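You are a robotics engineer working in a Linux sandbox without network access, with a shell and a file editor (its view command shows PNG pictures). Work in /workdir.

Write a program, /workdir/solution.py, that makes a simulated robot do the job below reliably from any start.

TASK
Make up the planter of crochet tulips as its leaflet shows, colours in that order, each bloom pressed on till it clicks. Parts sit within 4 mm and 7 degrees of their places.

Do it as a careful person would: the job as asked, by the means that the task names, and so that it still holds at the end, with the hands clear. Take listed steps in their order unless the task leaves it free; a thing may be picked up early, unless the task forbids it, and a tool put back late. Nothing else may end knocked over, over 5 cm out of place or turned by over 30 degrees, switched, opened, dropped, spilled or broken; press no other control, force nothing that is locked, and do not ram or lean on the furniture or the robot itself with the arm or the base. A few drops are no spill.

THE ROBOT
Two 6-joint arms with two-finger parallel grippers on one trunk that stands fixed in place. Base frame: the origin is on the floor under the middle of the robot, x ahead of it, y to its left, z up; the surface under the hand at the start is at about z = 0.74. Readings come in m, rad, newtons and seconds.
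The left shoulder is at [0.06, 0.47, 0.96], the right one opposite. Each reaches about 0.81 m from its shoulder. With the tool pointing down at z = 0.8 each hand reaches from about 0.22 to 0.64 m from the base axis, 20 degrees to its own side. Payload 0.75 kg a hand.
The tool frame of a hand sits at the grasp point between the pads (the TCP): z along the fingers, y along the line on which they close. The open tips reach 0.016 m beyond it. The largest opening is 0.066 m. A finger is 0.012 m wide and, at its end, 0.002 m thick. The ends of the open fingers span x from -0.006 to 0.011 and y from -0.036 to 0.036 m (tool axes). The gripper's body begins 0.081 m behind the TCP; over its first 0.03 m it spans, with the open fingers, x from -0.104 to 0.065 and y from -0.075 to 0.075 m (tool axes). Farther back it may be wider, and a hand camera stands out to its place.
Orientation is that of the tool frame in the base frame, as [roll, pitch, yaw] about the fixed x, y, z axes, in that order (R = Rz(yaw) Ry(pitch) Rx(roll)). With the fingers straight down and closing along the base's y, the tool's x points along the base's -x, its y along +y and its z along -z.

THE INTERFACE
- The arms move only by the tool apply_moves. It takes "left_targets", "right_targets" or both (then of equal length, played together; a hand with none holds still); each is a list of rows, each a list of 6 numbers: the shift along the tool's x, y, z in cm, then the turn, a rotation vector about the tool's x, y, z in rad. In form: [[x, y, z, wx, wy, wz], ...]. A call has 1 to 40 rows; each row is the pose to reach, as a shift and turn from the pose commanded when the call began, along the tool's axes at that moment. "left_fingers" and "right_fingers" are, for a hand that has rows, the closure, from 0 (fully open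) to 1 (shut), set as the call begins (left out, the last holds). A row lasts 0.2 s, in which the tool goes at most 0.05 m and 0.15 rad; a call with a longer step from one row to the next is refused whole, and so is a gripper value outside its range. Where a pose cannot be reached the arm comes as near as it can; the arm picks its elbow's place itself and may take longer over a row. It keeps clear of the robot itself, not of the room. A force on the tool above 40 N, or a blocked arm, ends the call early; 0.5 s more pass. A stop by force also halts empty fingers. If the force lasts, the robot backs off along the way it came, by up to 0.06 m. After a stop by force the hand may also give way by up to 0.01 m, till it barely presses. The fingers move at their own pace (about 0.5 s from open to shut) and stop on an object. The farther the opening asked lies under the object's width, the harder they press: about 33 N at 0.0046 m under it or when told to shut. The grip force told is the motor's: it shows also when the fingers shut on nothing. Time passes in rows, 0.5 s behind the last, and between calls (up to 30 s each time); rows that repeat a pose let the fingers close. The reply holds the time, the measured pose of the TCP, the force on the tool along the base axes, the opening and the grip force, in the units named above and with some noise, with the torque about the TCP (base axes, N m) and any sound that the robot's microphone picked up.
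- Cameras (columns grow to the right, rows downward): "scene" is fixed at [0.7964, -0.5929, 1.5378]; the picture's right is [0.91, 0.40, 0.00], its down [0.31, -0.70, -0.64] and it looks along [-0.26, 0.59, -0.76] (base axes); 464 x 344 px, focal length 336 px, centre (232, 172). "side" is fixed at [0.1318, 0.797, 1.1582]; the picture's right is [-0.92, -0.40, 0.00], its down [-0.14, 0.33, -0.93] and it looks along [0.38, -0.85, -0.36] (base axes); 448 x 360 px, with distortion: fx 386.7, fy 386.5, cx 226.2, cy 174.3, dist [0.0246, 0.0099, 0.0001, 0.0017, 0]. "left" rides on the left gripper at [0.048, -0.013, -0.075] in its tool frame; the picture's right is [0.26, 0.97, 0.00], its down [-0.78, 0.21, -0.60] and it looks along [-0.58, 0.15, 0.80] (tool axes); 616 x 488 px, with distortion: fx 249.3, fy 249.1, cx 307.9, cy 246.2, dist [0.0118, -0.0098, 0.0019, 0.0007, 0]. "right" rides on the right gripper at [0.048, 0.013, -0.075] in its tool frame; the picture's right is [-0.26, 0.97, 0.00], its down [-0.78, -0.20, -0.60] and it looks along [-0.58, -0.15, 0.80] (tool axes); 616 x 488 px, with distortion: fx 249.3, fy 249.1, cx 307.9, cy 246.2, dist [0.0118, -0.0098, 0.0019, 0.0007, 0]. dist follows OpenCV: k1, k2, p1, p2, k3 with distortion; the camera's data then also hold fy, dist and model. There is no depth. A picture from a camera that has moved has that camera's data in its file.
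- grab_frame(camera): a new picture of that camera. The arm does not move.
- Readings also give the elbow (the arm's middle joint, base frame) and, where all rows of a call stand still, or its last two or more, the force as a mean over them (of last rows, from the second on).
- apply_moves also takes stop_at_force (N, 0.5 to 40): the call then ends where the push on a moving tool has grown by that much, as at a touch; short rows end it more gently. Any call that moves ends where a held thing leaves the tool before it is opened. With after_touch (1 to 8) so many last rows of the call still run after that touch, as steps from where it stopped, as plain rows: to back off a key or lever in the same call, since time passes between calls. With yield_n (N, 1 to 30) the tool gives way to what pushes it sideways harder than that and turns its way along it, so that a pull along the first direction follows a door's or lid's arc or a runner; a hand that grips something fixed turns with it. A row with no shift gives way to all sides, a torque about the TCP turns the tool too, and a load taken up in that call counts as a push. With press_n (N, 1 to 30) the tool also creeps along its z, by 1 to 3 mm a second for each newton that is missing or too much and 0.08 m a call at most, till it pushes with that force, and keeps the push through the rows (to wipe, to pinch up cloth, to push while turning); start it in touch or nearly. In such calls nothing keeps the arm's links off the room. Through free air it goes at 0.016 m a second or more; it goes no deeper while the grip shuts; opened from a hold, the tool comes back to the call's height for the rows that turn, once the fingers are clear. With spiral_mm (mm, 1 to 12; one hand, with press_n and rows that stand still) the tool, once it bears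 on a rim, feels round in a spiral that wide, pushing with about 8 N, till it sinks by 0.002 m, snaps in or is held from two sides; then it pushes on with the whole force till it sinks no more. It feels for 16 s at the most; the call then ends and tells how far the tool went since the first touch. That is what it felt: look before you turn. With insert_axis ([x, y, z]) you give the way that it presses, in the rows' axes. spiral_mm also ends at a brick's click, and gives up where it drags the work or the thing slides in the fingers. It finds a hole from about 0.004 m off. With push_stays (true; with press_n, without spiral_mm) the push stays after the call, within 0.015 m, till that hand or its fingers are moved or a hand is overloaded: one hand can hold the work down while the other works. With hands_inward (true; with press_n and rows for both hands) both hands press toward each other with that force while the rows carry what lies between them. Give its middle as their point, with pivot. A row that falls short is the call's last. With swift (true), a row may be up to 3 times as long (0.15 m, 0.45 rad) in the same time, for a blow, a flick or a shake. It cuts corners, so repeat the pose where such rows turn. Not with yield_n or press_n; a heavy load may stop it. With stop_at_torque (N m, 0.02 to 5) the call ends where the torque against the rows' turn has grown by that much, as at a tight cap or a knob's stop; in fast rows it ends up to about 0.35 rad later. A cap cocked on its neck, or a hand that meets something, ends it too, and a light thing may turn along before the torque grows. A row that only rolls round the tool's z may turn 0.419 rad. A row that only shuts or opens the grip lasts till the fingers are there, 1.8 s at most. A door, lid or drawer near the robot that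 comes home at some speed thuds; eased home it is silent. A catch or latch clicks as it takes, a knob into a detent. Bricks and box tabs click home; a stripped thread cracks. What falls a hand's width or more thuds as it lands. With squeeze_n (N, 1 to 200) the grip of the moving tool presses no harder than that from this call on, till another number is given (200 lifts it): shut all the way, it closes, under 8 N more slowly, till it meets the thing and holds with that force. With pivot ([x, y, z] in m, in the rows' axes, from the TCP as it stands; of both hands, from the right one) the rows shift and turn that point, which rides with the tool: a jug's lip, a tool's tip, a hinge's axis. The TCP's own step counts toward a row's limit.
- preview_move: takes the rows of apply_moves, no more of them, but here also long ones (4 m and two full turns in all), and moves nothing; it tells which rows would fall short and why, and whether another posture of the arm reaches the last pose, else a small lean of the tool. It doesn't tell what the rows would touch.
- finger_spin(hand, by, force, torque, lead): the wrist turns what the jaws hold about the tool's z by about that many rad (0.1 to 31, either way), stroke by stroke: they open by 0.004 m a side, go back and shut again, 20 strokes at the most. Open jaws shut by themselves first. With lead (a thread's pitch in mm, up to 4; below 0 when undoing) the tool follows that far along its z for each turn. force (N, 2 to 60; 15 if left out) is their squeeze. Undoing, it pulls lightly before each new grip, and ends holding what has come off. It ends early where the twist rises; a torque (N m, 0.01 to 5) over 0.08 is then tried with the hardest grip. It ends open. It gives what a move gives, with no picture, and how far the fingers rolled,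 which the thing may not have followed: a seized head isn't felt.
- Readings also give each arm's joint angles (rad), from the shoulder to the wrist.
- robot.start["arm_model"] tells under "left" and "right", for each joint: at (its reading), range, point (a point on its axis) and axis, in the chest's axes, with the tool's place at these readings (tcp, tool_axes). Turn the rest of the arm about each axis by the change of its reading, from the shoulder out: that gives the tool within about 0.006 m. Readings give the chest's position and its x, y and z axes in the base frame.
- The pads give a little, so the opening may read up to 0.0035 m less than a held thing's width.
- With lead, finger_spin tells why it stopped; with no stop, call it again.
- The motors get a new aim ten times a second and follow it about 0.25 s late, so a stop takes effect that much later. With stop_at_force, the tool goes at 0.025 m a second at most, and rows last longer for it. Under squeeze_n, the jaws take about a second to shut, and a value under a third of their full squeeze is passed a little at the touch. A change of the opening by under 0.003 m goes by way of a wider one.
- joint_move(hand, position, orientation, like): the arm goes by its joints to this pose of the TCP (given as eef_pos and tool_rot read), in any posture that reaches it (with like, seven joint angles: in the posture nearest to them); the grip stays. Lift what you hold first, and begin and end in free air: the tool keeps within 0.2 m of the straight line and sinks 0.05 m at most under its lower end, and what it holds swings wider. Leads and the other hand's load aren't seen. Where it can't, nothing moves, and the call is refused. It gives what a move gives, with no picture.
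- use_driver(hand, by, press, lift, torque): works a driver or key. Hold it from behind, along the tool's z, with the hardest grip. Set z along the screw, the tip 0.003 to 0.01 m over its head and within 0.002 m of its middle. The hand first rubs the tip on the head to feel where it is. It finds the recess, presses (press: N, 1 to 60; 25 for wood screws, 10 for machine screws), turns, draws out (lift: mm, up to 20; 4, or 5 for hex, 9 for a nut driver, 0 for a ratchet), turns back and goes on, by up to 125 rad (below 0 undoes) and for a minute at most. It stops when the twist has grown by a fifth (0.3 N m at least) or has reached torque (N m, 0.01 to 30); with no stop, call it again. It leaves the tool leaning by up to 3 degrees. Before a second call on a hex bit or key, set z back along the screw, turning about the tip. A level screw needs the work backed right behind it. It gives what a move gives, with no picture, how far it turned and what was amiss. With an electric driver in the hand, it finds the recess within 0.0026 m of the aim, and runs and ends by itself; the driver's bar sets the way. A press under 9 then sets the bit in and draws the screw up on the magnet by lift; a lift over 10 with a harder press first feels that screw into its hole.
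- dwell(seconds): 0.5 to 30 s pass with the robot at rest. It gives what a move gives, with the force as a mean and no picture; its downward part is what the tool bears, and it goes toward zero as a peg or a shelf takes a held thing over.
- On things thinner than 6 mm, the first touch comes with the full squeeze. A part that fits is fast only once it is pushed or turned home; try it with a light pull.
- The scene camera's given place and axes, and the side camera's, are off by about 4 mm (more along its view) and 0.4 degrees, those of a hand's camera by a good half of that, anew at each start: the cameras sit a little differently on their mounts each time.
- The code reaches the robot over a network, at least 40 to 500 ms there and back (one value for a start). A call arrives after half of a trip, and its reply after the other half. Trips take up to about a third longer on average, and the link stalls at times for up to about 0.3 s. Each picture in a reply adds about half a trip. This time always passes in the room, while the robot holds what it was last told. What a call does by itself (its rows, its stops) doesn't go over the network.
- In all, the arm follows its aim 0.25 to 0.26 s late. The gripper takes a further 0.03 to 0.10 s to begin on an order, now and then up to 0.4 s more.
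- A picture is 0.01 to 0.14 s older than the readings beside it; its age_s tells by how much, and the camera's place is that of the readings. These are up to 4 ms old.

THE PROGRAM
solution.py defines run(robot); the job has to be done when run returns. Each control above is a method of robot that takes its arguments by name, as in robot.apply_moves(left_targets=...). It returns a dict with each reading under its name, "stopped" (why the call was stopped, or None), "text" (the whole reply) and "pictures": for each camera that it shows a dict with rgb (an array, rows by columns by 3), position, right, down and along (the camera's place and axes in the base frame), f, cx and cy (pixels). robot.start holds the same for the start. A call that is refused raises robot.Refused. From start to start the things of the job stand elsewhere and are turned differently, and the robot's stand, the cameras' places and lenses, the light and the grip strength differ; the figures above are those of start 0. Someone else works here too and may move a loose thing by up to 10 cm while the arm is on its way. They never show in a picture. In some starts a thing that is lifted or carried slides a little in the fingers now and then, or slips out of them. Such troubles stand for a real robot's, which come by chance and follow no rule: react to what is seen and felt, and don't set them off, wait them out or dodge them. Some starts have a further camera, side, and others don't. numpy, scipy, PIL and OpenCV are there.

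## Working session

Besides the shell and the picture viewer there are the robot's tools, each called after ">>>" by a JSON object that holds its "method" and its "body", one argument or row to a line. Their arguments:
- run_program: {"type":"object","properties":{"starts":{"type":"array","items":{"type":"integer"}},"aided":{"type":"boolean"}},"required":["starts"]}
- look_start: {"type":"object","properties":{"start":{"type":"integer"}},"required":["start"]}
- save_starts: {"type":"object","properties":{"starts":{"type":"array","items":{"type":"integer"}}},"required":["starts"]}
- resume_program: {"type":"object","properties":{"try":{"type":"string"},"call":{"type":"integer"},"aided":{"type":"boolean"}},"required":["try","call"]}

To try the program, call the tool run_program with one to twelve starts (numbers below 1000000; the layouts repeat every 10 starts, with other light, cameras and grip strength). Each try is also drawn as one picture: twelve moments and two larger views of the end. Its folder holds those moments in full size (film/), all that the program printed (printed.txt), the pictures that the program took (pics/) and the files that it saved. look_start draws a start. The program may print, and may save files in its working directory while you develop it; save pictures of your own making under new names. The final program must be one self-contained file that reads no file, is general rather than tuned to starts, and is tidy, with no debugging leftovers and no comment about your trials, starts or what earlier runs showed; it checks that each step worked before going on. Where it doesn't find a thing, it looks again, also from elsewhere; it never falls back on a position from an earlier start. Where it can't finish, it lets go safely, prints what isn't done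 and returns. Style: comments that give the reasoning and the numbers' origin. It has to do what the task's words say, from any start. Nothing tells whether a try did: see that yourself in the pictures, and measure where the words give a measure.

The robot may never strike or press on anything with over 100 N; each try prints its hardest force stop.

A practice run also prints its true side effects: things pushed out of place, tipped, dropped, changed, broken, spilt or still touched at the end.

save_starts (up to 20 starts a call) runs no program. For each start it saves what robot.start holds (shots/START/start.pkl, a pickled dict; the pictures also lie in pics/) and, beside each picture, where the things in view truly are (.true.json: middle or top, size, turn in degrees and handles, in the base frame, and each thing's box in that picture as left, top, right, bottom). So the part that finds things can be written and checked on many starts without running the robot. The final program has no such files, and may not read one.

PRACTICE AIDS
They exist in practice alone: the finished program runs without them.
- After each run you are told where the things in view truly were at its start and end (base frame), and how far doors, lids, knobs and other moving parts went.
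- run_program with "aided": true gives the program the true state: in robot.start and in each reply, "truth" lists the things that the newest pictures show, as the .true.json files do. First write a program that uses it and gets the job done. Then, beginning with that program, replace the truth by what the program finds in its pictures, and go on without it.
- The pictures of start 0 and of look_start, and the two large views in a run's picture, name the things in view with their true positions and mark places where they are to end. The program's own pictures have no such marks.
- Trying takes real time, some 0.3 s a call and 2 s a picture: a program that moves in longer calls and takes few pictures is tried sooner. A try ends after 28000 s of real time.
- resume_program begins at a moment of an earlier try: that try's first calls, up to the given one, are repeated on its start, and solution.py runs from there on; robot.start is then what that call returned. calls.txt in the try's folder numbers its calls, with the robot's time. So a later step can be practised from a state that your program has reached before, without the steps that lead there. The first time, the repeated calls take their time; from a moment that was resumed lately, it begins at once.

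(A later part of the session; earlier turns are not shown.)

```bash
cd /workdir && cat src/60_bench.py src/85_run.py
```

```text
# ----------------------------------------------------------------------------
# The bench: what is where, and looking and moving about on it
# ----------------------------------------------------------------------------

# Places of the left camera (x, y, z) and the spots on the table that it looks at
# (x, y); the right one mirrors them. They cover all that the arm can reach from
# several sides, and turn each joint enough to calibrate it.
SURVEY = np.array([(.25, .45, 1.10, .40, .45), (.45, .52, 1.12, .64, .47), (.42, .50, 1.05, .45, .10),
                   (.55, .40, 1.10, .50, .17), (.52, .33, 1.10, .70, .28), (.46, .16, 1.06, .76, .00),
                   (.38, .12, 1.12, .56, .02), (.28, .08, 1.10, .40, -.06), (.32, .14, 1.05, .70, .20),
                   (.35, .22, 1.08, .50, .42), (.30, .25, 1.12, .48, .24), (.22, .30, 1.10, .30, .14),
                   (.24, .16, 1.10, .25, -.02), (.27, .42, 1.10, .26, .26), (.30, .42, 1.05, .62, .05)])

KIT = [PLANTER_KIND, PAD_KIND, RACK_KIND, *BLOOM_KINDS.values(), TOADSTOOL_KIND] + [LEAVES_KIND, STEM_KIND] * 5
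SEEN_WELL = 0.4  # true parts have half of their outline or more confirmed, ghosts a quarter


class Bench:
    def __init__(self, robot):
        self.link = Link(robot)
        self.arms = list(self.link.arms.values())
        self.parts = [Part(kind) for kind in KIT]
        self.planter, self.pad, self.rack = self.parts[:3]
        self.clutter = Clutter()

    def placed(self, without=()):
        """The parts whose places are known, apart from those in a hand."""
        held = [arm.held for arm in self.arms]
        return [part for part in self.parts if not part.lost and part not in held and part not in without]

    def space(self, arm, without=(), other_postures=None, extra=()):
        """What an arm must avoid, with the other arm where it is or in the given postures."""
        other = arm.other
        postures = [other.q] if other_postures is None else other_postures
        moving = [arm_skin(other, q, other.opening) for q in postures]
        if other.held:
            moving += [other.chain.tool(q).place(other.load) for q in postures]
        return Space(arm, np.vstack([self.clutter.skin, *extra] + [part.skin for part in self.placed(without)]),
                     np.vstack(moving))

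    def go(self, arm, q, opening=None):
        """Take an arm to a posture by a free way, setting the fingers to opening where there is most room."""
        space = self.space(arm)
        if opening is not None and abs(opening - arm.opening) > 2 * MM:
            path = space.route(arm.q, q, min(arm.opening, opening))
            room = space.room(path, max(arm.opening, opening))
            roomy = np.argmax(room >= min(room.max(), TRAVEL_ROOM))
            if roomy:
                arm.follow(path[:roomy + 1])
            arm.fingers(opening)
        if np.abs(q - arm.q).max() > 0.02:
            arm.follow(space.route(arm.q, q, arm.opening, arm.load))

    def park(self, arm):
        self.go(arm, arm.parked)
        if not arm.aim_known:
            arm.regain_aim()

    def retreat(self, arm):
        """Park an arm from wherever it got stuck."""
        for away in ((0, 0), (10 * MM, 30 * MM), (40 * MM, 0), (40 * MM, 30 * MM)):
            try:
                if any(away):
                    arm.straight(backed_off(arm.tool, away), stride=0.006, learn=False)
                return self.park(arm)
            except Trouble as trouble:
                print(f"While backing off: {trouble}.")

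    def look(self, arm):
        """Take a picture, and note the loose parts that are no longer where they were."""
        view = arm.look()
        self.clutter.carve(view)
        for part in self.placed():
            if not part.fitted and length(part.pose.p - view.pose.p) < 0.45 and view.emptiness(part.skin) > 0.55:
                print(f"The {part.kind.name} has left its place.")
                part.lost = True
        return view

    def tour(self, shift=(0, 0, 0)):
        """Pictures of the whole table from above all things, with the cameras shifted so from their usual places."""
        views = []
        for arm in [arm for arm in self.arms if not arm.held]:
            mirror = np.array([1, np.sign(arm.chain.shoulder[1]), 1])
            self.park(arm.other)
            for row in SURVEY:
                pose = arm.looking((row[:3] + shift) * mirror, np.r_[row[3:], TABLE_Z + 0.02] * mirror, 14 * DEG)
                q = arm.chain.solve(pose)
                if arm.chain.possible(q):
                    with contextlib.suppress(NoWay):
                        self.go(arm, q, FULL_OPENING)
                        views.append(arm.look())
            self.park(arm)
        return views

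    def survey(self):
        """Calibrate the arms and find the kit. Returns the pictures."""
        for arm in self.arms:
            arm.follow(np.linspace(arm.q, arm.parked, 20), learn=False)
            arm.regain_aim()
        views = self.tour()
        for arm in self.arms:
            arm.learn_camera([view for view in views if view.arm is arm])
        calibrate(views, {arm.side: arm.chain for arm in self.arms})
        self.find_lost(Slices(views), standing_only=True)
        self.level(views)
        for view in views:
            self.clutter.carve(view)
        self.clutter.forget(self.placed())
        return views

    def level(self, views):
        """Calibration leaves the table a few mm off level: fit a plane through the parts' feet."""
        feet = np.array([part.pose.p - part.kind.rests[0].p for part in self.placed()])
        if len(feet) < 8:
            raise Hopeless("the kit is not on the table")
        middle = feet.mean(0)
        slope = least_squares(lambda slope: (feet - middle) @ np.r_[slope[:2], 1] + slope[2], np.zeros(3),
                              loss="soft_l1", f_scale=1 * MM).x
        R = swing(unit(np.r_[slope[:2], 1]), UP)
        anchor = Pose(np.r_[middle[:2], TABLE_Z + slope[2]] - R @ middle, R)
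        for arm in self.arms:
            arm.chain.anchor = anchor
        for thing in views + self.placed():
            thing.pose = anchor @ thing.pose
        for part in self.placed():
            guess = self.guess(part, 3)
            fit([guess], views, 3 * MM)
            part.pose = guess.pose

    def around(self, part):
        """The parts that may hide a part, and the green ones among them if it is green."""
        held = [arm.held for arm in self.arms if arm.held]
        for arm in self.arms:
            if arm.held:
                arm.held.pose = arm.tool @ arm.grip
        screens = [other for other in self.placed() + held if other is not part]
        return screens, [other for other in screens if {part.kind, other.kind} <= {STEM_KIND, LEAVES_KIND}]

    def guess(self, part, shift_mm):
        """A guess that a part is where it was last seen, resting as it did."""
        kind, pose, lean = part.kind, part.pose, 2.5
        if part is self.pad and part.fitted:
            pose, lean = standing(*pose.p[:2], yaw_of(pose), pose.p[2]), 0.1
        elif abs(pose.R[2, 2]) > 0.99 and abs(part.skin[:, 2].min() - TABLE_Z) < 4 * MM:
            pose, lean = standing(*pose.p[:2], yaw_of(pose)) if pose.R[2, 2] > 0 else pose, 0.3
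        swivel = np.clip(shift_mm * MM / length(kind.shape.corners[:, :2]).max() / DEG, 0.5, 6)
        return Guess(kind.shape, pose, spread((shift_mm, shift_mm, 1), (lean, lean, swivel)), None, *self.around(part))

    def planted_guess(self, part, rise_mm):
        """A guess that a part rides on the axis of its hole, in which a stem may lean. Leaves turn at a touch."""
        mouth = min(self.pad.pose.place(HOLES), key=lambda mouth: length(mouth[:2] - part.pose.p[:2]))
        return Guess(part.kind.shape, standing(*mouth[:2], yaw_of(part.pose), part.pose.p[2]),
                     spread((1.5, 1.5, rise_mm), (2, 2, 15 if part.kind is LEAVES_KIND else 1)),
                     Pose(mouth, np.eye(3)), *self.around(part))

    def find_lost(self, slices, standing_only=False):
        lost = [part for part in self.parts if part.lost]
        for kind in dict.fromkeys(part.kind for part in lost):
            wanted = [part for part in lost if part.kind is kind]
            rests = kind.rests[:1] if standing_only else kind.rests
            taken = [part for part in self.placed() if not (part.fitted and self.planter.lost)]
            for part, guess in zip(wanted, slices.find(kind, len(wanted), rests, taken)):
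                self.update(part, guess.pose)

    def search(self):
        """Find the parts that are lost, with the cameras at other places each time."""
        for shift in ((0, 0, 0), (-0.04, 0.04, -0.03), (0.03, -0.03, 0.03)):
            if any(part.lost for part in self.parts):
                self.find_lost(Slices(self.tour(shift)))
        lost = [part.kind.name for part in self.parts if part.lost]
        if lost:
            raise Hopeless(f"these can't be found: {', '.join(lost)}")

    def update(self, part, pose):
        """Note where a part is. All that is fitted rides with the planter and the pad."""
        if part is self.planter and part.pose or part is self.pad and part.fitted:
            shift = part.kind.like(pose, part.pose) @ part.pose.inverse()
            shift.R = turn(rotvec_of(shift.R))  # or rounding errors would double at each update
            for rider in self.parts:
                if rider.fitted or rider is self.planter:
                    rider.pose = shift @ rider.pose
        else:
            part.pose = part.kind.like(pose, part.pose) if part.fitted else pose
        part.lost = False

    def watch(self, arm, points, eyes, nearest, without=(), other_postures=None, steepness=30 * DEG):
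        """Take an arm to the best place from which it sees these points, and look."""
        space = self.space(arm, other_postures=other_postures)
        for q in itertools.islice(lookouts(space, points, self.placed(without), eyes, nearest, steepness), 6):
            try:
                self.go(arm, q, FULL_OPENING)
            except NoWay:
                continue
            return self.look(arm)
        raise Trouble(f"the {arm.side} arm has no place to watch from")


# ----------------------------------------------------------------------------
# The job
# ----------------------------------------------------------------------------

MOST_MOVES, MOST_TROUBLES = 100, 30  # the job takes 17 moves, and some more for parts that rest on the way


class Job(Planner):
    def carry_out(self, move, part, slot=None):
        if not move.arm:
            raise Trouble(f"there is no way to move the {part.kind.name}")
        if move.arm.held is not part:
            self.take(part, move)
        if move.spoilt:
            return
        if move.last:
            self.fit_in(move, slot)
        else:
            self.set_down(move.arm, move.target)

    def prepare(self):
        """Make one move toward having the planter at its site and room around it. Returns whether one was needed."""
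        in_the_way = self.in_the_way()
        if in_the_way:
            move, part = self.plan_aside(in_the_way)
            if move.arm or self.path and any(swept(part, self.path) for part in in_the_way):
                self.carry_out(move, part)
                return True
        if self.path and misfit(PLANTER_KIND, self.planter.pose, self.path[-1]) < 5:
            self.path = None
        if self.path:
            self.drag(*self.plan_drag())
        return bool(self.path)

    def fill(self, step):
        """Make one move toward filling a step's slots."""
        kinds = dict.fromkeys(slot.kind for slot in step if not slot.part)
        for slot in [slot for kind in kinds for slot in self.open_slots(kind)]:
            move, part = self.plan(self.loose(slot.kind), slot)
            if move.arm:
                return self.carry_out(move, part, slot)
        # Other parts stand too close to these.
        wanted = np.array([part.pose.p for kind in kinds for part in self.loose(kind)])
        gaps = {part: level_gaps(part.skin, wanted, 0.15).min() for part in self.movable() if part.kind not in kinds}
        for neighbour in sorted(gaps, key=gaps.get):
            move = self.plan_aside([neighbour])[0] if gaps[neighbour] < 0.15 else Move()
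            if move.arm:
                return self.carry_out(move, neighbour)
        for part in [part for kind in kinds for part in self.loose(kind)]:
            part.lost = True  # it may lie otherwise than it seemed to
        raise Trouble(f"there is no way to fit the {part.kind.name}")

    def go_on_with(self, arm, step):
        """Move the part that a hand still holds. One that keeps missing is set down, to be taken anew."""
        part = arm.held
        self.park(arm.other)
        slots = [slot for slot in self.open_slots(part.kind) if slot in step and not self.path]
        for slot in slots + [None] if arm.misses < 4 else [None] + slots:
            move = (self.plan([part], slot) if slot else self.plan_aside([part]))[0]
            if move.arm:
                return self.carry_out(move, part, slot)
        self.put_away(arm)

    def advance(self):
        """Make the next move. Returns whether anything was left to do."""
        step = next((step for step in self.steps if not all(slot.settled for slot in step)), [])
        holder = next((arm for arm in self.arms if arm.held), None)
        askew = next((slot for slot in step if slot.part and not slot.settled), None)
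        if holder:
            self.go_on_with(holder, step)
        elif askew:
            askew.corrections += 1
            move = self.plan_adjusting(askew)
            if move.arm:
                self.adjust(askew, move)
        elif step and (self.pad.fitted or not self.prepare()):
            self.fill(step)
        return bool(step)

    def inspect(self):
        """Look the planter over, a pair of holes at a time. Returns whether all still sits well."""
        views = []
        for hole in HOLES.reshape(3, 2, 3).mean(1):
            points = self.pad.pose.place(hole + np.outer([20, 60, 110], UP) * MM)
            arm, eyes = min(self.arms, key=lambda arm: length(arm.chain.shoulder - points[0])), []
            self.park(arm.other)
            for _ in range(2):
                views.append(self.watch(arm, points, eyes, 0.2, self.parts))
                eyes.append(views[-1].pose.p)
        for slot in self.slots:
            if slot.kind not in (PAD_KIND, STEM_KIND):  # these sit well if the blooms do
                self.check(slot, views)
        return all(slot.settled for slot in self.slots)

    def begin(self):
        """Calibrate, find the kit and read the leaflet."""
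        colours = read_leaflet(self.survey()) or read_leaflet(self.tour((0.04, 0, -0.02)))
        if not colours:
            raise Hopeless("the leaflet can't be read")
        print("The leaflet shows, from the left:", ", ".join(colours))
        self.lay_out(colours)

    def work(self):
        troubles = 0
        for _ in range(MOST_MOVES):
            try:
                self.decided &= not self.planter.lost
                if self.planter.lost or not any(arm.held for arm in self.arms):
                    self.search()
                if not self.decided and not self.pad.fitted:
                    self.choose_site()
                if not self.advance() and self.inspect():
                    return
            except Trouble as trouble:
                print(f"Trouble: {trouble}.")
                troubles += 1
                if troubles > MOST_TROUBLES:
                    break
                for arm in sorted(self.arms, key=lambda arm: arm.held is not None):
                    self.retreat(arm)
        raise Hopeless("too much went wrong")

    def put_away(self, arm):
        """Put a held part down on the nearest free spot, just as it hangs in the fingers."""
        part, pose = arm.held, arm.tool @ arm.grip
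        rest = Pose(-(part.kind.shape.corners @ pose.R[2]).min() * UP, pose.R)
        stop = Stop(self.space(arm), part.kind, self.resting_places(part, [rest])[0],
                    [Hold(arm.grip.inverse(), arm.hold.width)], SETTING_RISE)
        self.set_down(arm, stop.places[stop.best()[:2]])

    def finish(self):
        """Leave the hands empty and clear of everything."""
        for arm in self.arms:
            with contextlib.suppress(Trouble):
                if arm.held:
                    self.put_away(arm)
            with contextlib.suppress(Trouble):
                if arm.held:
                    self.let_go(arm)
            self.retreat(arm)


def run(robot):
    job = Job(robot)
    try:
        job.begin()
        job.work()
    except (Hopeless, Trouble) as reason:
        print(f"Giving up: {reason}.")
    finally:
        job.finish()
    undone = [slot.kind.name for slot in job.slots if not slot.done] if job.slots else ["all parts"]
    print("Not fitted as they should be: " + ", ".join(undone) if undone else "The planter is made up.")
```

```bash
cd /workdir && cat src/50_planning.py
```

```text
# ----------------------------------------------------------------------------
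# Planning: room for the hand, routes, holds and places to watch from
# ----------------------------------------------------------------------------

LEAST_ROOM, GOOD_ROOM = 1.5 * MM, 12 * MM  # at a slow, measured pose
TRAVEL_ROOM = 20 * MM  # on the move, where the arm trails and cuts corners
TRAVEL_HEIGHT = 85 * MM  # over the tallest loose part, which someone may have moved
LINK_RADIUS = 40 * MM
BETWEEN_ARMS = 15 * MM  # extra, since the robot's own guard bends the moves before they touch


class NoWay(Trouble):
    """The arm has not moved, as it found no free way."""


def link_axes(arm, q):
    """Points along the upper arm and the forearm."""
    elbow, wrist = arm.chain.links(q)[:2]
    share = np.linspace(0, 1, 9)[:, None]
    return np.concatenate([elbow[..., None, :] + share * (end - elbow)[..., None, :]
                           for end in (arm.chain.shoulder, wrist)], axis=-2)


def hand_corners(opening):
    finger = FINGER.corners + [0, opening / 2, 0]
    return np.vstack([finger, finger * [1, -1, 1], HAND_BODY.corners])


def height(tools, opening, load=None):
    """The gap between hand and table in each pose; load holds points of a held part, in the tool frame."""
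    points = np.vstack([hand_corners(opening)] + [load] * (load is not None))
    return (tools.R[..., 2, :] @ points.T).min(-1) + tools.p[..., 2] - TABLE_Z


def off_trunk(tools):
    """The gap between the hand's corners and the robot's trunk in each pose."""
    x, z = (tools.R[..., k, :] @ HAND_BODY.corners.T + tools.p[..., k, None] for k in (0, 2))
    return np.maximum(x - TRUNK_X, z - TRUNK_Z).min(-1)


def tightness(room):
    """What speaks against a pose with so little room."""
    return np.where(room < LEAST_ROOM, np.inf, 3 * np.maximum(1 - room / GOOD_ROOM, 0) ** 2)


def arm_skin(arm, q, opening):
    """Points on the surface of an arm and its hand."""
    finger = FINGER.skin[::3] + [0, opening / 2, 0]
    hand = np.vstack([finger, finger * [1, -1, 1], HAND_BODY.skin[::12]])
    ball = LINK_RADIUS * unit([way for way in itertools.product((-1, 0, 1), repeat=3) if any(way)])
    return np.vstack([arm.chain.tool(q).place(hand), (link_axes(arm, q)[:, None] + ball).reshape(-1, 3)])


class Space:
    """The things that one arm has to keep clear of: the table, points on things and on the other arm."""

    def __init__(self, arm, things, other_arm=np.zeros((0, 3))):
        self.arm = arm
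        self.tree = cKDTree(np.vstack([things, other_arm]))
        self.points = np.ascontiguousarray(self.tree.data.T, np.float32)
        self.extra = np.r_[np.zeros(len(things)), np.full(len(other_arm), BETWEEN_ARMS)]

    def room(self, q, opening, load=None, enough=TRAVEL_ROOM):
        """The smallest gap to anything in each posture, up to enough."""
        tools, corners = self.arm.chain.tool(q), hand_corners(opening)
        room = np.minimum(height(tools, opening, load), self._gaps(link_axes(self.arm, q), LINK_RADIUS, enough))
        if load is not None:
            room = np.minimum(room, self._gaps(tools.place(load), 2 * MM, enough))
        low, high = corners.min(0) - enough - BETWEEN_ARMS, corners.max(0) + enough + BETWEEN_ARMS
        for k in np.flatnonzero(room > 0):
            x, y, z = np.float32(tools.R[k].T) @ self.points - np.float32(tools.p[k] @ tools.R[k])[:, None]
            y = np.abs(y)
            near = np.flatnonzero((x > low[0]) & (x < high[0]) & (y < high[1]) & (z > low[2]) & (z < high[2]))
            local = np.c_[x[near], y[near], z[near]]
            gaps = np.minimum(HAND_BODY.gap(local), FINGER.gap(local - [0, opening / 2, 0]))
            room[k] = (gaps - self.extra[near]).min(initial=room[k])
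        return room

    def _gaps(self, centres, radius, enough):
        gaps, nearest = self.tree.query(centres, distance_upper_bound=enough + BETWEEN_ARMS + radius)
        return (gaps - radius - np.r_[self.extra, 0][nearest]).min(-1, initial=enough)

    def route(self, start, goal, opening, load=None):
        """Postures from start to goal: the shortest free way over a few points between them.

        The ends may be tight and low; the room and the height asked for grow with the distance from them.
        """
        chain, ends = self.arm.chain, np.array([start, goal])
        tools, end_room = chain.tool(ends), self.room(ends, opening, load)
        end_height = height(tools, opening, load)
        vias = [chain.solve(tools.shifted(UP * up * MM - tools.R[..., 2] * back * MM))
                for up, back in ((0, 50), (0, 100), (50, 0), (50, 50), (100, 0), (60, 120), (170, 60))]
        random = np.random.default_rng(0)
        mixes = random.dirichlet([1] * 3, 30) @ np.vstack([vias[-1], self.arm.parked]) + random.normal(0, 0.15, (30, 6))
        nodes = np.vstack(vias + [self.arm.parked, mixes])
        nodes = np.vstack([ends, nodes[chain.possible(nodes)]])
        sweep = length((nodes[:, None] - nodes) * [0.5, 0.5, 0.4, 0.15, 0.2, 0.1])  # about what the hand moves
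        cost, free = sweep + 0.03, set()

        def leg(i, j):
            return np.linspace(nodes[i], nodes[j], int(sweep[i, j] / (12 * MM)) + 3)

        def blocked(i, j):
            q = leg(i, j)
            way = chain.tool(q).p[:, None] - tools.p
            need = np.minimum((end_room - 2 * MM + 0.25 * np.maximum(length(way) - 60 * MM, 0)).min(1), TRAVEL_ROOM)
            high = np.minimum((end_height - 10 * MM + 0.5 * length(way[..., :2])).min(1), TRAVEL_HEIGHT)
            return (height(chain.tool(q), opening, load) < high).any() or (self.room(q, opening, load) < need).any()

        while True:
            before = sparse.csgraph.dijkstra(cost, indices=0, return_predecessors=True)[1]
            if before[1] < 0:
                raise NoWay(f"there is no free way for the {self.arm.side} arm")
            way = [1]
            while way[0]:
                way.insert(0, before[way[0]])
            for i, j in zip(way, way[1:]):
                if (i, j) not in free and blocked(i, j):
                    cost[i, j] = cost[j, i] = np.inf
                    break
                free.add((i, j))
            else:
                return np.vstack([leg(i, j)[1:] for i, j in zip(way, way[1:])])


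SETTING_RISE = 30 * MM  # a part is set down on the table from so high
WIDE, LOOSE = 16 * MM, 8 * MM  # the spare opening with which the hand comes to a part and leaves it
WITHDRAWAL = (12 * MM, 40 * MM)  # an opened hand leaves by so much up and back


def backed_off(tools, away):
    """Tool poses shifted up and back by away, but not toward either jaw."""
    across = tools.R[..., 1]
    return tools.shifted((UP - across * across[..., 2:]) * away[0] - tools.R[..., 2] * away[1])


class Stop:
    """The ways in which an arm could take a part from some places, or leave it there.

    There is a way for each place, each turn in which the part looks the same and
    each hold. At first a way costs only the arm's strain and the nearness of trunk and
    table; the room between other things, which is slow to work out, is added on demand.
    """

    def __init__(self, space, kind, places, holds, rise=None):
        """Without rise the part is taken; else it is brought down from so high above."""
        self.space, self.arm, self.holds, self.checked = space, space.arm, holds, set()
        self.rise, self.away, self.spare = (kind.lift, kind.approach, WIDE) if rise is None else (rise, WITHDRAWAL, LOOSE)
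        self.places = kind.turned(places)
        chain, tools = self.arm.chain, self.places[:, :, None] @ stacked([hold.tool for hold in holds])
        near = length(tools.p - chain.hand * tools.R[..., 2] - chain.shoulder) < chain.upper + chain.fore
        sensible = near & (tools.R[..., 2, 2] < -0.25) & (np.abs(tools.R[..., 2, 1]) < 0.45)  # from above, jaws fairly level
        q = self.postures(tools[sensible])
        # Where the wrist would spin on so short a way, it is nearly straight in between.
        smooth = np.abs(q - q[:, :1]).max((1, 2), initial=0) < 1.2
        strain = chain.strain(q)
        cramp = tightness(np.minimum(off_trunk(tools[sensible]), off_trunk(backed_off(tools[sensible], self.away))))
        self.strain, self.cost = np.full((2,) + sensible.shape, np.inf)
        self.strain[sensible] = np.where(smooth, (strain[:, 0] + strain.max(1)) / 2 + cramp, np.inf)
        self.cost[sensible] = self.strain[sensible] + tightness(height(tools[sensible], holds[0].width + self.spare))

    def postures(self, tools):
        """At the part, on the open hand's way (two) and on the part's way straight up (three)."""
        poses = [backed_off(tools, np.multiply(self.away, share)) for share in (0, 0.35, 1)]
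        poses += [tools.shifted(UP * self.rise * share) for share in (0.15, 0.5, 1)]
        return self.arm.chain.solve(stacked(poses, tools.p.ndim - 1))

    def check(self, way):
        space, hold = self.space, self.holds[way[2]]
        q = self.postures(self.places[way[:2]] @ hold.tool)
        room = space.room(q[:3], hold.opening(self.spare), enough=GOOD_ROOM).min()
        if room > LEAST_ROOM:
            room = min(room, space.room(q[3:], hold.width, enough=GOOD_ROOM).min())
        self.cost[way] = self.strain[way] + tightness(room)
        self.checked.add(way)

    def best(self):
        """The cheapest way: its place, turn and hold."""
        while True:
            way = np.unravel_index(self.cost.argmin(), self.cost.shape)
            if way in self.checked or np.isinf(self.cost[way]):
                return way
            self.check(way)

    def cheapest(self):
        return self.cost[self.best()]


@dataclass
class Move:
    """The first move of a plan: an arm takes a part at source and leaves it at target."""
    cost: float = np.inf  # of the whole plan
    arm: Arm = None
    hold: Hold = None
    source: Pose = None
    target: Pose = None
    last: bool = True
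    away: tuple = None  # from where the open hand comes
    spare: float = None  # and with how much spare opening

    @property
    def spoilt(self):
        """Whether the part has turned so far in the fingers that the move has to be planned anew."""
        return length(rotvec_of(self.arm.grip.R @ self.hold.tool.R)) > 6 * DEG


def first_move(starts, goals, goal_cost=0.0, puts=(), picks=(), stage_cost=0.0, direct=True):
    """The cheapest plan from starts to goals, with up to two rests on the table between.

    starts, goals, puts and picks have a Stop for each arm; a grip is
    an arm together with a hold. Room is checked only along the best plan so far.
    """
    def costs(stops):
        return np.concatenate([stop.cost.min(1) for stop in stops], axis=1)  # by place and grip

    def way(stops, place, grip):
        side, hold = divmod(grip, len(starts[0].holds))
        return stops[side], (place, stops[side].cost[place, :, hold].argmin(), hold)

    dislike = np.array([hold.dislike for stop in starts for hold in stop.holds])
    while True:
        start, goal = costs(starts)[0] + dislike, costs(goals) + np.reshape(goal_cost, (-1, 1))
        onward, resting = [goal.min(0)], []
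        if puts:
            put, pick = costs(puts), costs(picks) + dislike
            for _ in range(2):
                resting.append((pick + onward[-1]).min(1) + stage_cost)
                via = (put + resting[-1][:, None]).min(0)
                onward.append(np.minimum(onward[0], via))
            if not direct:
                onward[-1] = via
        grip = (start + onward[-1]).argmin()
        total, plan = start[grip] + onward[-1][grip], [way(starts, 0, grip)]
        if np.isinf(total):
            return Move()
        for left in reversed(range(len(resting))):
            if onward[left + 1][grip] != onward[0][grip]:
                place = (put[:, grip] + resting[left]).argmin()
                plan.append(way(puts, place, grip))
                grip = (pick[place] + onward[left]).argmin()
                plan.append(way(picks, place, grip))
        plan.append(way(goals, goal[:, grip].argmin(), grip))
        unchecked = [(stop, index) for stop, index in plan[:1] + plan[:0:-1] if index not in stop.checked]
        if not unchecked:
            (start, source), (end, target) = plan[:2]
            return Move(total, start.arm, start.holds[source[2]], start.places[source[:2]], end.places[target[:2]],
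                        len(plan) == 2, start.away, start.spare)
        stop, index = unchecked[0]
        stop.check(index)


def lookouts(space, points, parts, eyes, nearest, steepness):
    """Postures from which an arm's camera sees these points, the best first.

    A good one is near, is not hidden by the parts or a hand, and looks across
    the lines of sight from the eyes that have looked already, and down by about steepness.
    """
    arm, middle = space.arm, points.mean(0)
    around, up, far, lift, pan = (grid.ravel() for grid in np.meshgrid(
        np.arange(0, 360, 15) * DEG, np.array([22, 33, 45, 60]) * DEG, nearest * np.array([1, 1.25, 1.55, 1.95, 2.45, 3.4]),
        np.array([2, 12, 22]) * DEG, np.array([-25, 0, 25]) * DEG))
    eye = middle + far[:, None] * (about(2, around) @ about(1, -up))[..., 0]
    tools = arm.looking(eye, eye + apply(about(2, pan), middle - eye), lift)
    q = arm.chain.solve(tools)
    strain = arm.chain.strain(q)
    able = strain < 2.5
    eye, tools, q, strain, around, up, far = (column[able] for column in (eye, tools, q, strain, around, up, far))
    seen = np.zeros(len(q))
    for point in points:
        rays = unit(eye - point)
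        met = [hand_entry(arm.other.tool, arm.other.opening, point, rays),
               hand_entry(UPRIGHT, FULL_OPENING, arm.chain.mount().p, -apply(transposed(tools.R), rays), 4 * MM, body=False)]
        met += [part.met(point, rays) for part in parts]
        # What stands close behind is in the way too if it is green, like most that is measured.
        behind = [part.met(point, -rays, 2 * MM) for part in parts if part.kind in (STEM_KIND, LEAVES_KIND)]
        x, y, z = np.abs(apply(transposed(tools.R @ arm.chain.mount().R), rays).T)
        met.append(np.where((x < 1.1 * z) & (y < 0.85 * z), np.inf, 0))  # the picture spans 1.23 by 0.98 each way
        seen += np.isinf(np.min(met, axis=0)) * (1 - 0.7 * np.isfinite(np.min(behind + [far * np.inf], axis=0)))
    worth = (seen / len(points)) ** 2 / far / (1 + strain / 2) / (1 + ((up - steepness) / (25 * DEG)) ** 2)
    for k, earlier in enumerate(eyes):
        apart = around - np.arctan2(*(earlier - middle)[1::-1])
        worth *= 0.1 + (np.sin(apart) ** 2 if k == 0 else np.minimum(wrap(apart) ** 2, 0.3))
    for k in np.argsort(-worth):
        if worth[k] > 0 and space.room(q[k:k + 1], FULL_OPENING)[0] >= TRAVEL_ROOM:
            yield q[k]
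```

```bash
cd /workdir && cat src/80_job.py
```

```text
# ----------------------------------------------------------------------------
# Deciding which part goes where next
# ----------------------------------------------------------------------------

CORRIDOR = 45 * MM  # beside the dragged planter, for the hand on its wall
SPINE = np.outer(np.linspace(-130, 130, 9), [1, 0, 0]) * MM  # the planter lies within PLANTER_RADIUS of these
PLANTER_RADIUS = 43 * MM


def drag_paths(start, sites, bend, count=13):
    """Poses on the ways from start to sites. The larger bend is, the later they go sideways."""
    share = np.linspace(0, 1, count)
    shift, turned = sites.p - start.p, wrap(yaw_of(sites) - yaw_of(start), np.pi)
    return standing(start.p[0] + np.multiply.outer(shift[..., 0], share),
                    start.p[1] + np.multiply.outer(shift[..., 1], share ** bend),
                    yaw_of(start) + np.multiply.outer(turned, share))


def swept(part, paths):
    """Whether the planter, dragged along each of these paths, would come too close to a part."""
    gaps = level_gaps(part.skin, paths.place(SPINE)).min(-1)
    return gaps.min(-1) < np.minimum(PLANTER_RADIUS + CORRIDOR, gaps[..., 0] - 4 * MM)


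class Planner(Worker):
    def __init__(self, robot):
        super().__init__(robot)
        self.root = Slot(PLANTER_KIND, part=self.planter)
        self.steps = []  # the leaflet's steps, each a list of slots
        self.decided = False  # whether the planter's site is chosen
        self.path = None  # along which the planter is still to be dragged
        self.random = np.random.default_rng(0)  # a plan that fails is tried with other resting places next time

    def lay_out(self, colours):
        """The leaflet's steps: pad, stems, leaves, blooms in these colours from the left, toadstool."""
        pad = Slot(PAD_KIND, self.root)
        stems = [Slot(STEM_KIND, pad, (*hole[:2], rise)) for hole, rise in zip(HOLES, STEM_RISES)]
        self.steps = [[pad], stems, [Slot(LEAVES_KIND, stem, (0, 0, -stem.offset[2])) for stem in stems],
                      [Slot(BLOOM_KINDS[colour], stem) for colour, stem in zip(colours, stems)],
                      [Slot(TOADSTOOL_KIND, pad, (*HOLES[5, :2], 0))]]

    @property
    def slots(self):
        return [slot for step in self.steps for slot in step]

    @property
    def site(self):
        """Where the planter is to be filled, with its first hole on the robot's left."""
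        if self.pad.fitted:
            return self.pad.pose @ standing(0, 0, z=-PAD_KIND.seat)
        return leftward(self.path[-1] if self.path else self.planter.pose)

    def loose(self, kind=None):
        return [part for part in self.placed([self.planter, self.rack])
                if not part.fitted and kind in (None, part.kind)]

    def movable(self):
        """The loose parts that can stand about on the table."""
        return [part for part in self.loose() if part.kind is not STEM_KIND]

    def finished(self, site):
        """Points on the planter with all its flowers."""
        return np.vstack([slot.planned(site).place(slot.kind.shape.skin) for slot in [self.root] + self.slots[:-1]])

    def spaces(self, without=(), extra=()):
        """Each arm's space, with the other arm parked."""
        return [self.space(arm, without, [arm.other.parked], extra) for arm in self.arms]

    def bare_spaces(self, *extra):
        """The same, as if the rack were the only part on the table."""
        return self.spaces([part for part in self.parts if part is not self.rack], extra)

    def picking_costs(self, parts, planter):
        """How hard it is to take each part with these points for the planter, and no loose part in the way."""
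        spaces = self.bare_spaces(planter)
        return np.array([min(Stop(space, part.kind, part.pose[None], part.kind.holds).cheapest() for space in spaces)
                         for part in parts])

    def choose_site(self):
        """Find the place for the planter at which the job is easiest, and the way there.

        Where it stands, an arm seldom reaches both a part and that part's hole.
        """
        start, parts = self.planter.pose, self.movable()
        x, y, turned = np.mgrid[0.3:0.62:0.02, -0.16:0.2:0.02, -45:46:15].reshape(3, -1)
        turned = np.r_[0, turned] * DEG
        sites = leftward(standing(np.r_[start.p[0], x], np.r_[start.p[1], y], yaw_of(start) + turned))
        fixed = np.vstack([self.clutter.skin, self.rack.skin])
        rest = np.array([part.kind.resting_cost for part in parts])
        bends, costs, before = (1, 3, 8), [], self.picking_costs(parts, self.planter.skin)
        for bend in bends:
            paths = drag_paths(start, sites, bend)
            gaps = level_gaps(fixed, paths.place(SPINE)).min(-1) - PLANTER_RADIUS
            free = gaps.min(1) > np.minimum(15 * MM, gaps[:, 0] - 2 * MM)
            cost = np.where(free, 0.1 * bend + 2 * np.clip(1 - gaps[:, -1] / (50 * MM), 0, 1), np.inf)
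            for part, price in zip(parts, np.where(np.isfinite(before), rest, 30)):
                cost[free] += price * swept(part, paths[free])
            costs.append(cost)
        cost = np.min(costs, axis=0) + 8 * length(sites.p - start.p) + 4 * np.abs(turned)
        cost[1:] += 2  # for dragging it at all
        free = np.flatnonzero(np.isfinite(cost))
        for slot in self.slots:
            cost[free] += self.fitting_cost(slot, sites[free])

        def path_to(site):
            return drag_paths(start, sites[site], bends[np.argmin(costs, axis=0)[site]]) if site else None

        # The costs that ask for the room round the hand are slow to work out, so only the best sites get them.
        least, known = self.picking_costs(parts, np.zeros((0, 3))).clip(max=30), set()
        while cost.argmin() not in known:
            best = cost.argmin()
            known.add(best)
            if len(known) > 25:
                cost[np.setdiff1d(free, list(known))] = np.inf
            early = np.minimum(before, self.picking_costs(parts, sites[best].place(PLANTER.skin))) + rest
            cost[best] += (np.minimum(self.picking_costs(parts, self.finished(sites[best])), early).clip(max=30) - least).sum()
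            cost[best] += self.closing_cost(sites[best])
            if best:
                cost[best] += min(first_move(*self.drag_stops(path_to(best)[[0, -1]], self.bare_spaces())).cost, 10)
        self.path, self.decided = path_to(cost.argmin()), True

    def fitting_cost(self, slot, sites):
        """The arms' strain in filling a slot with the planter at each site, with a rest on the way if need be."""
        kind, costs = slot.kind, []
        holds = [hold for hold in kind.holds if hold.fits and hold.tilt == 45 and (kind is PAD_KIND or hold.dislike < 0.3)]
        dislike = np.array([hold.dislike for hold in holds])
        for space in self.spaces():
            goal = Stop(space, kind, slot.planned(sites), holds, slot.hover).strain + dislike
            if kind is TOADSTOOL_KIND:  # the flowers beside it leave room only for a hand that points toward them
                goal = goal[:, np.r_[-5:6]]
            starts = Stop(space, kind, stacked([part.pose for part in self.parts if part.kind is kind]), holds).strain.min(1)
            costs.append((goal.min(1) + np.minimum(starts.min(0), kind.resting_cost)).min(1))
        # Both arms must get near: one to hold the part and one to watch.
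        farther = np.max([length(slot.planned(sites).p - arm.chain.shoulder) for arm in self.arms], axis=0)
        return np.minimum(np.min(costs, axis=0), 30) + 10 * np.maximum(farther - 0.8, 0)

    def closing_cost(self, site):
        """How hard it is to get the toadstool in beside the flowers. To change hands, it has to be laid down."""
        slot, kind = self.slots[-1], TOADSTOOL_KIND
        spaces = self.bare_spaces(self.finished(site))
        starts, goals = ([Stop(space, kind, pose[None], kind.holds, rise) for space in spaces]
                         for pose, rise in ((self.loose(kind)[0].pose, None), (slot.planned(site), slot.hover)))
        return min(first_move(starts, goals).cost, kind.resting_cost + min(goal.cheapest() for goal in goals), 30)

    def in_the_way(self):
        """The parts that the planter would run into, or that its flowers would put out of reach."""
        parts = [part for part in self.movable() if part is not self.pad]
        now, later = (self.picking_costs(parts, skin) for skin in (self.planter.skin, self.finished(self.site)))
        shut_in = [part for part, cost, then in zip(parts, now, later) if cost + part.kind.resting_cost < then]
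        return [part for part in self.movable() if part in shut_in or self.path and swept(part, self.path)]

    def drag_stops(self, path, spaces):
        """For each arm, the ways to take the planter at a path's start, and to leave it at its other poses."""
        starts, ends = ([Stop(space, PLANTER_KIND, poses, PLANTER_KIND.holds, rise) for space in spaces]
                        for poses, rise in ((path[:1], None), (path[1:], 0)))
        for stop in starts + ends:
            stop.cost[:, 1] = np.inf  # it can't be turned end for end
        return starts, ends

    def plan_drag(self):
        """The move that takes the planter farthest along its path, and that stretch of the path."""
        start, holds, spaces = self.planter.pose, PLANTER_KIND.holds, self.spaces([self.planter])
        path = self.path[min(length(self.path.p - start.p).argmin(), len(self.path.p) - 3):]
        share = np.linspace(0, 1, len(path.p))
        # The way begins where the planter truly is, and joins the planned one at its end.
        first = PLANTER_KIND.like(start, path[0])
        path = standing(*(path.p + np.outer(1 - share, first.p - path[0].p)).T[:2],
                        yaw_of(path) + (1 - share) * wrap(yaw_of(first) - yaw_of(path[0])))
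        starts, ends = self.drag_stops(path, spaces)
        while True:
            move = first_move(starts, ends, goal_cost=6 * (1 - share[1:]) + 2 * (share[1:] < 1))
            if not move.arm:
                raise Trouble("no hand can drag the planter")
            stretch, side = path[:length(path.p - move.target.p).argmin() + 1], self.arms.index(move.arm)
            q = move.arm.chain.solve(stretch @ move.hold.tool)
            free = (spaces[side].room(q, move.hold.width) > 5 * MM) & np.isfinite(move.arm.chain.strain(q))
            if free.all():
                return move, stretch
            ends[side].cost[max(free.argmin() - 1, 0):, :, holds.index(move.hold)] = np.inf

    def resting_places(self, part, rests=None):
        """Free places on the table for a part, in one of these rests, and what speaks against each."""
        kind, random = part.kind, self.random
        upright = part.pose.R[2, 2] > 0.9
        # A toadstool stands only on its point, and a stem not at all; all else is best left standing.
        rests = rests or (kind.rests[1:2] if kind in (TOADSTOOL_KIND, STEM_KIND) else kind.rests[:1 if upright else 2])
        count = 700 if kind.round and all(rest.R[2, 2] > 0.9 for rest in rests) else 2500  # more where its yaw matters
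        x, y, yaw = random.uniform((0.2, -0.42, 0), (0.66, 0.6, 2 * np.pi), (int(2.4 * count), 3)).T
        places = standing(x, y, yaw) @ stacked(rests)[random.integers(len(rests), size=len(x))]
        things = [self.clutter.skin] + [other.skin for other in self.placed([part])]
        for other in self.loose():  # the hand comes to a far part low over the table
            way = min((arm.chain.shoulder - other.pose.p for arm in self.arms), key=length) * [1, 1, 0]
            if other is not part and length(way) > 0.55:
                things.append(other.pose.p + np.outer(np.linspace(0, length(way) - 0.55, 20), unit(way)))
        skin = kind.shape.skin
        footprints = places.place(np.vstack([skin[random.choice(len(skin), 60)], kind.shape.corners[::7]]))
        gaps = level_gaps(np.vstack(things), footprints).min(1)
        if self.path:
            spines = self.path.place(SPINE).reshape(-1, 3)
            gaps = np.minimum(gaps, level_gaps(spines, footprints, 0.2).min(1) - PLANTER_RADIUS - CORRIDOR)
        free = gaps > 12 * MM
        cost = kind.resting_cost + 2 * np.clip(1 - gaps / (60 * MM), 0, 1) ** 2 + 2 * length(places.p - part.pose.p)
        best = np.flatnonzero(free)[np.argsort(cost[free])][:count]
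        return places[best], cost[best]

    def plan(self, parts, slot):
        """The best first move toward filling a slot with one of these parts, and that part."""
        for rests in (False, True):
            move, part = min([(self.plan_part(part, slot, rests), part) for part in parts], key=lambda pair: pair[0].cost)
            if move.cost < 2 * slot.kind.resting_cost:
                break
        return move, part

    def plan_aside(self, parts):
        """The best move that takes one of these parts to a place where it can wait, and that part."""
        moves = [(self.plan_part(part, self.open_slots(part.kind)[0], True, early=True), part) for part in parts]
        return min(moves, key=lambda pair: pair[0].cost)

    def plan_part(self, part, slot, rests, early=False):
        """The first move toward a slot, with rests on the table if allowed.

        A part that is moved early must rest, and at a place where it can be had when its turn has come.
        """
        kind = part.kind
        holds = [*kind.holds, *(kind.fallen_holds if part.pose.R[2, 2] < 0.9 else ())]
        now = later = self.spaces([part])
        if early:
            planter = self.site.place(PLANTER.skin) if part is self.pad else self.finished(self.site)
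            later = self.spaces([part, self.planter, self.pad], [planter])
        holder = next((arm for arm in self.arms if arm.held is part), None)
        if holder:
            holds.append(replace(holder.hold, tool=holder.grip.inverse(), dislike=0))
        seat = (slot.planned(self.site) if early else slot.pose).shifted(UP * kind.drop)
        starts = [Stop(space, kind, part.pose[None], holds) for space in now]
        goals = [Stop(space, kind, seat[None], holds, slot.hover - kind.drop) for space in now]
        for start, goal in zip(starts, goals):
            goal.cost[..., [not hold.fits for hold in holds]] = np.inf
            if early:
                goal.checked = set(np.ndindex(goal.cost.shape))
            if holder:
                start.cost[:], start.checked = np.inf, {(0, 0, len(holds) - 1)}
                start.cost[0, 0, -1] = 0 if start.arm is holder else np.inf
        places, cost = self.resting_places(part) if rests else (None, [])
        if not len(cost):
            return Move() if early else first_move(starts, goals)
        puts = [Stop(space, kind, places, holds, SETTING_RISE) for space in now]
        picks = [Stop(space, kind, places, holds) for space in later]
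        for pick in picks:
            pick.cost[..., len(holds) - bool(holder):] = np.inf
        return first_move(starts, goals, 0.0, puts, picks, cost, direct=not early)

    def plan_adjusting(self, slot):
        """The move that takes a slot's part as it sits and leaves it as it should sit, in the little room that there is."""
        part, holds = slot.part, [hold for hold in slot.kind.holds if hold.fits]
        poses = stacked([part.pose, part.kind.like(slot.plumb, part.pose)])
        stops = [Stop(space, part.kind, poses, holds, rise=0) for space in self.spaces([part])]
        while True:
            costs = np.array([stop.cost.sum(0) for stop in stops]) + [hold.dislike for hold in holds]
            side, turned, hold = np.unravel_index(costs.argmin(), costs.shape)
            stop, ways = stops[side], [(place, turned, hold) for place in range(2)]
            if np.isinf(costs.min()):
                return Move()
            if stop.checked.issuperset(ways):
                return Move(costs.min(), stop.arm, holds[hold], stop.places[0, turned], away=stop.away, spare=stop.spare)
            for way in ways:
                stop.check(way)

    def open_slots(self, kind):
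        """A kind's empty slots, in an order that keeps the filled ones out of the hand's way."""
        slots = [slot for slot in self.slots if slot.kind is kind and not slot.part]
        shoulder, site = self.arms[int(self.rack.pose.p[1] < 0)].chain.shoulder, self.site
        if kind is LEAVES_KIND:  # the far row first, since the hand comes from across
            ahead = site.R[:, 1] * np.sign(site.R[:, 1] @ (site.p - shoulder))
            return sorted(slots, key=lambda slot: -round(ahead @ (slot.planned(site).p - site.p) / (8 * MM)))
        return sorted(slots, key=lambda slot: -length(slot.planned(site).p - shoulder))
```

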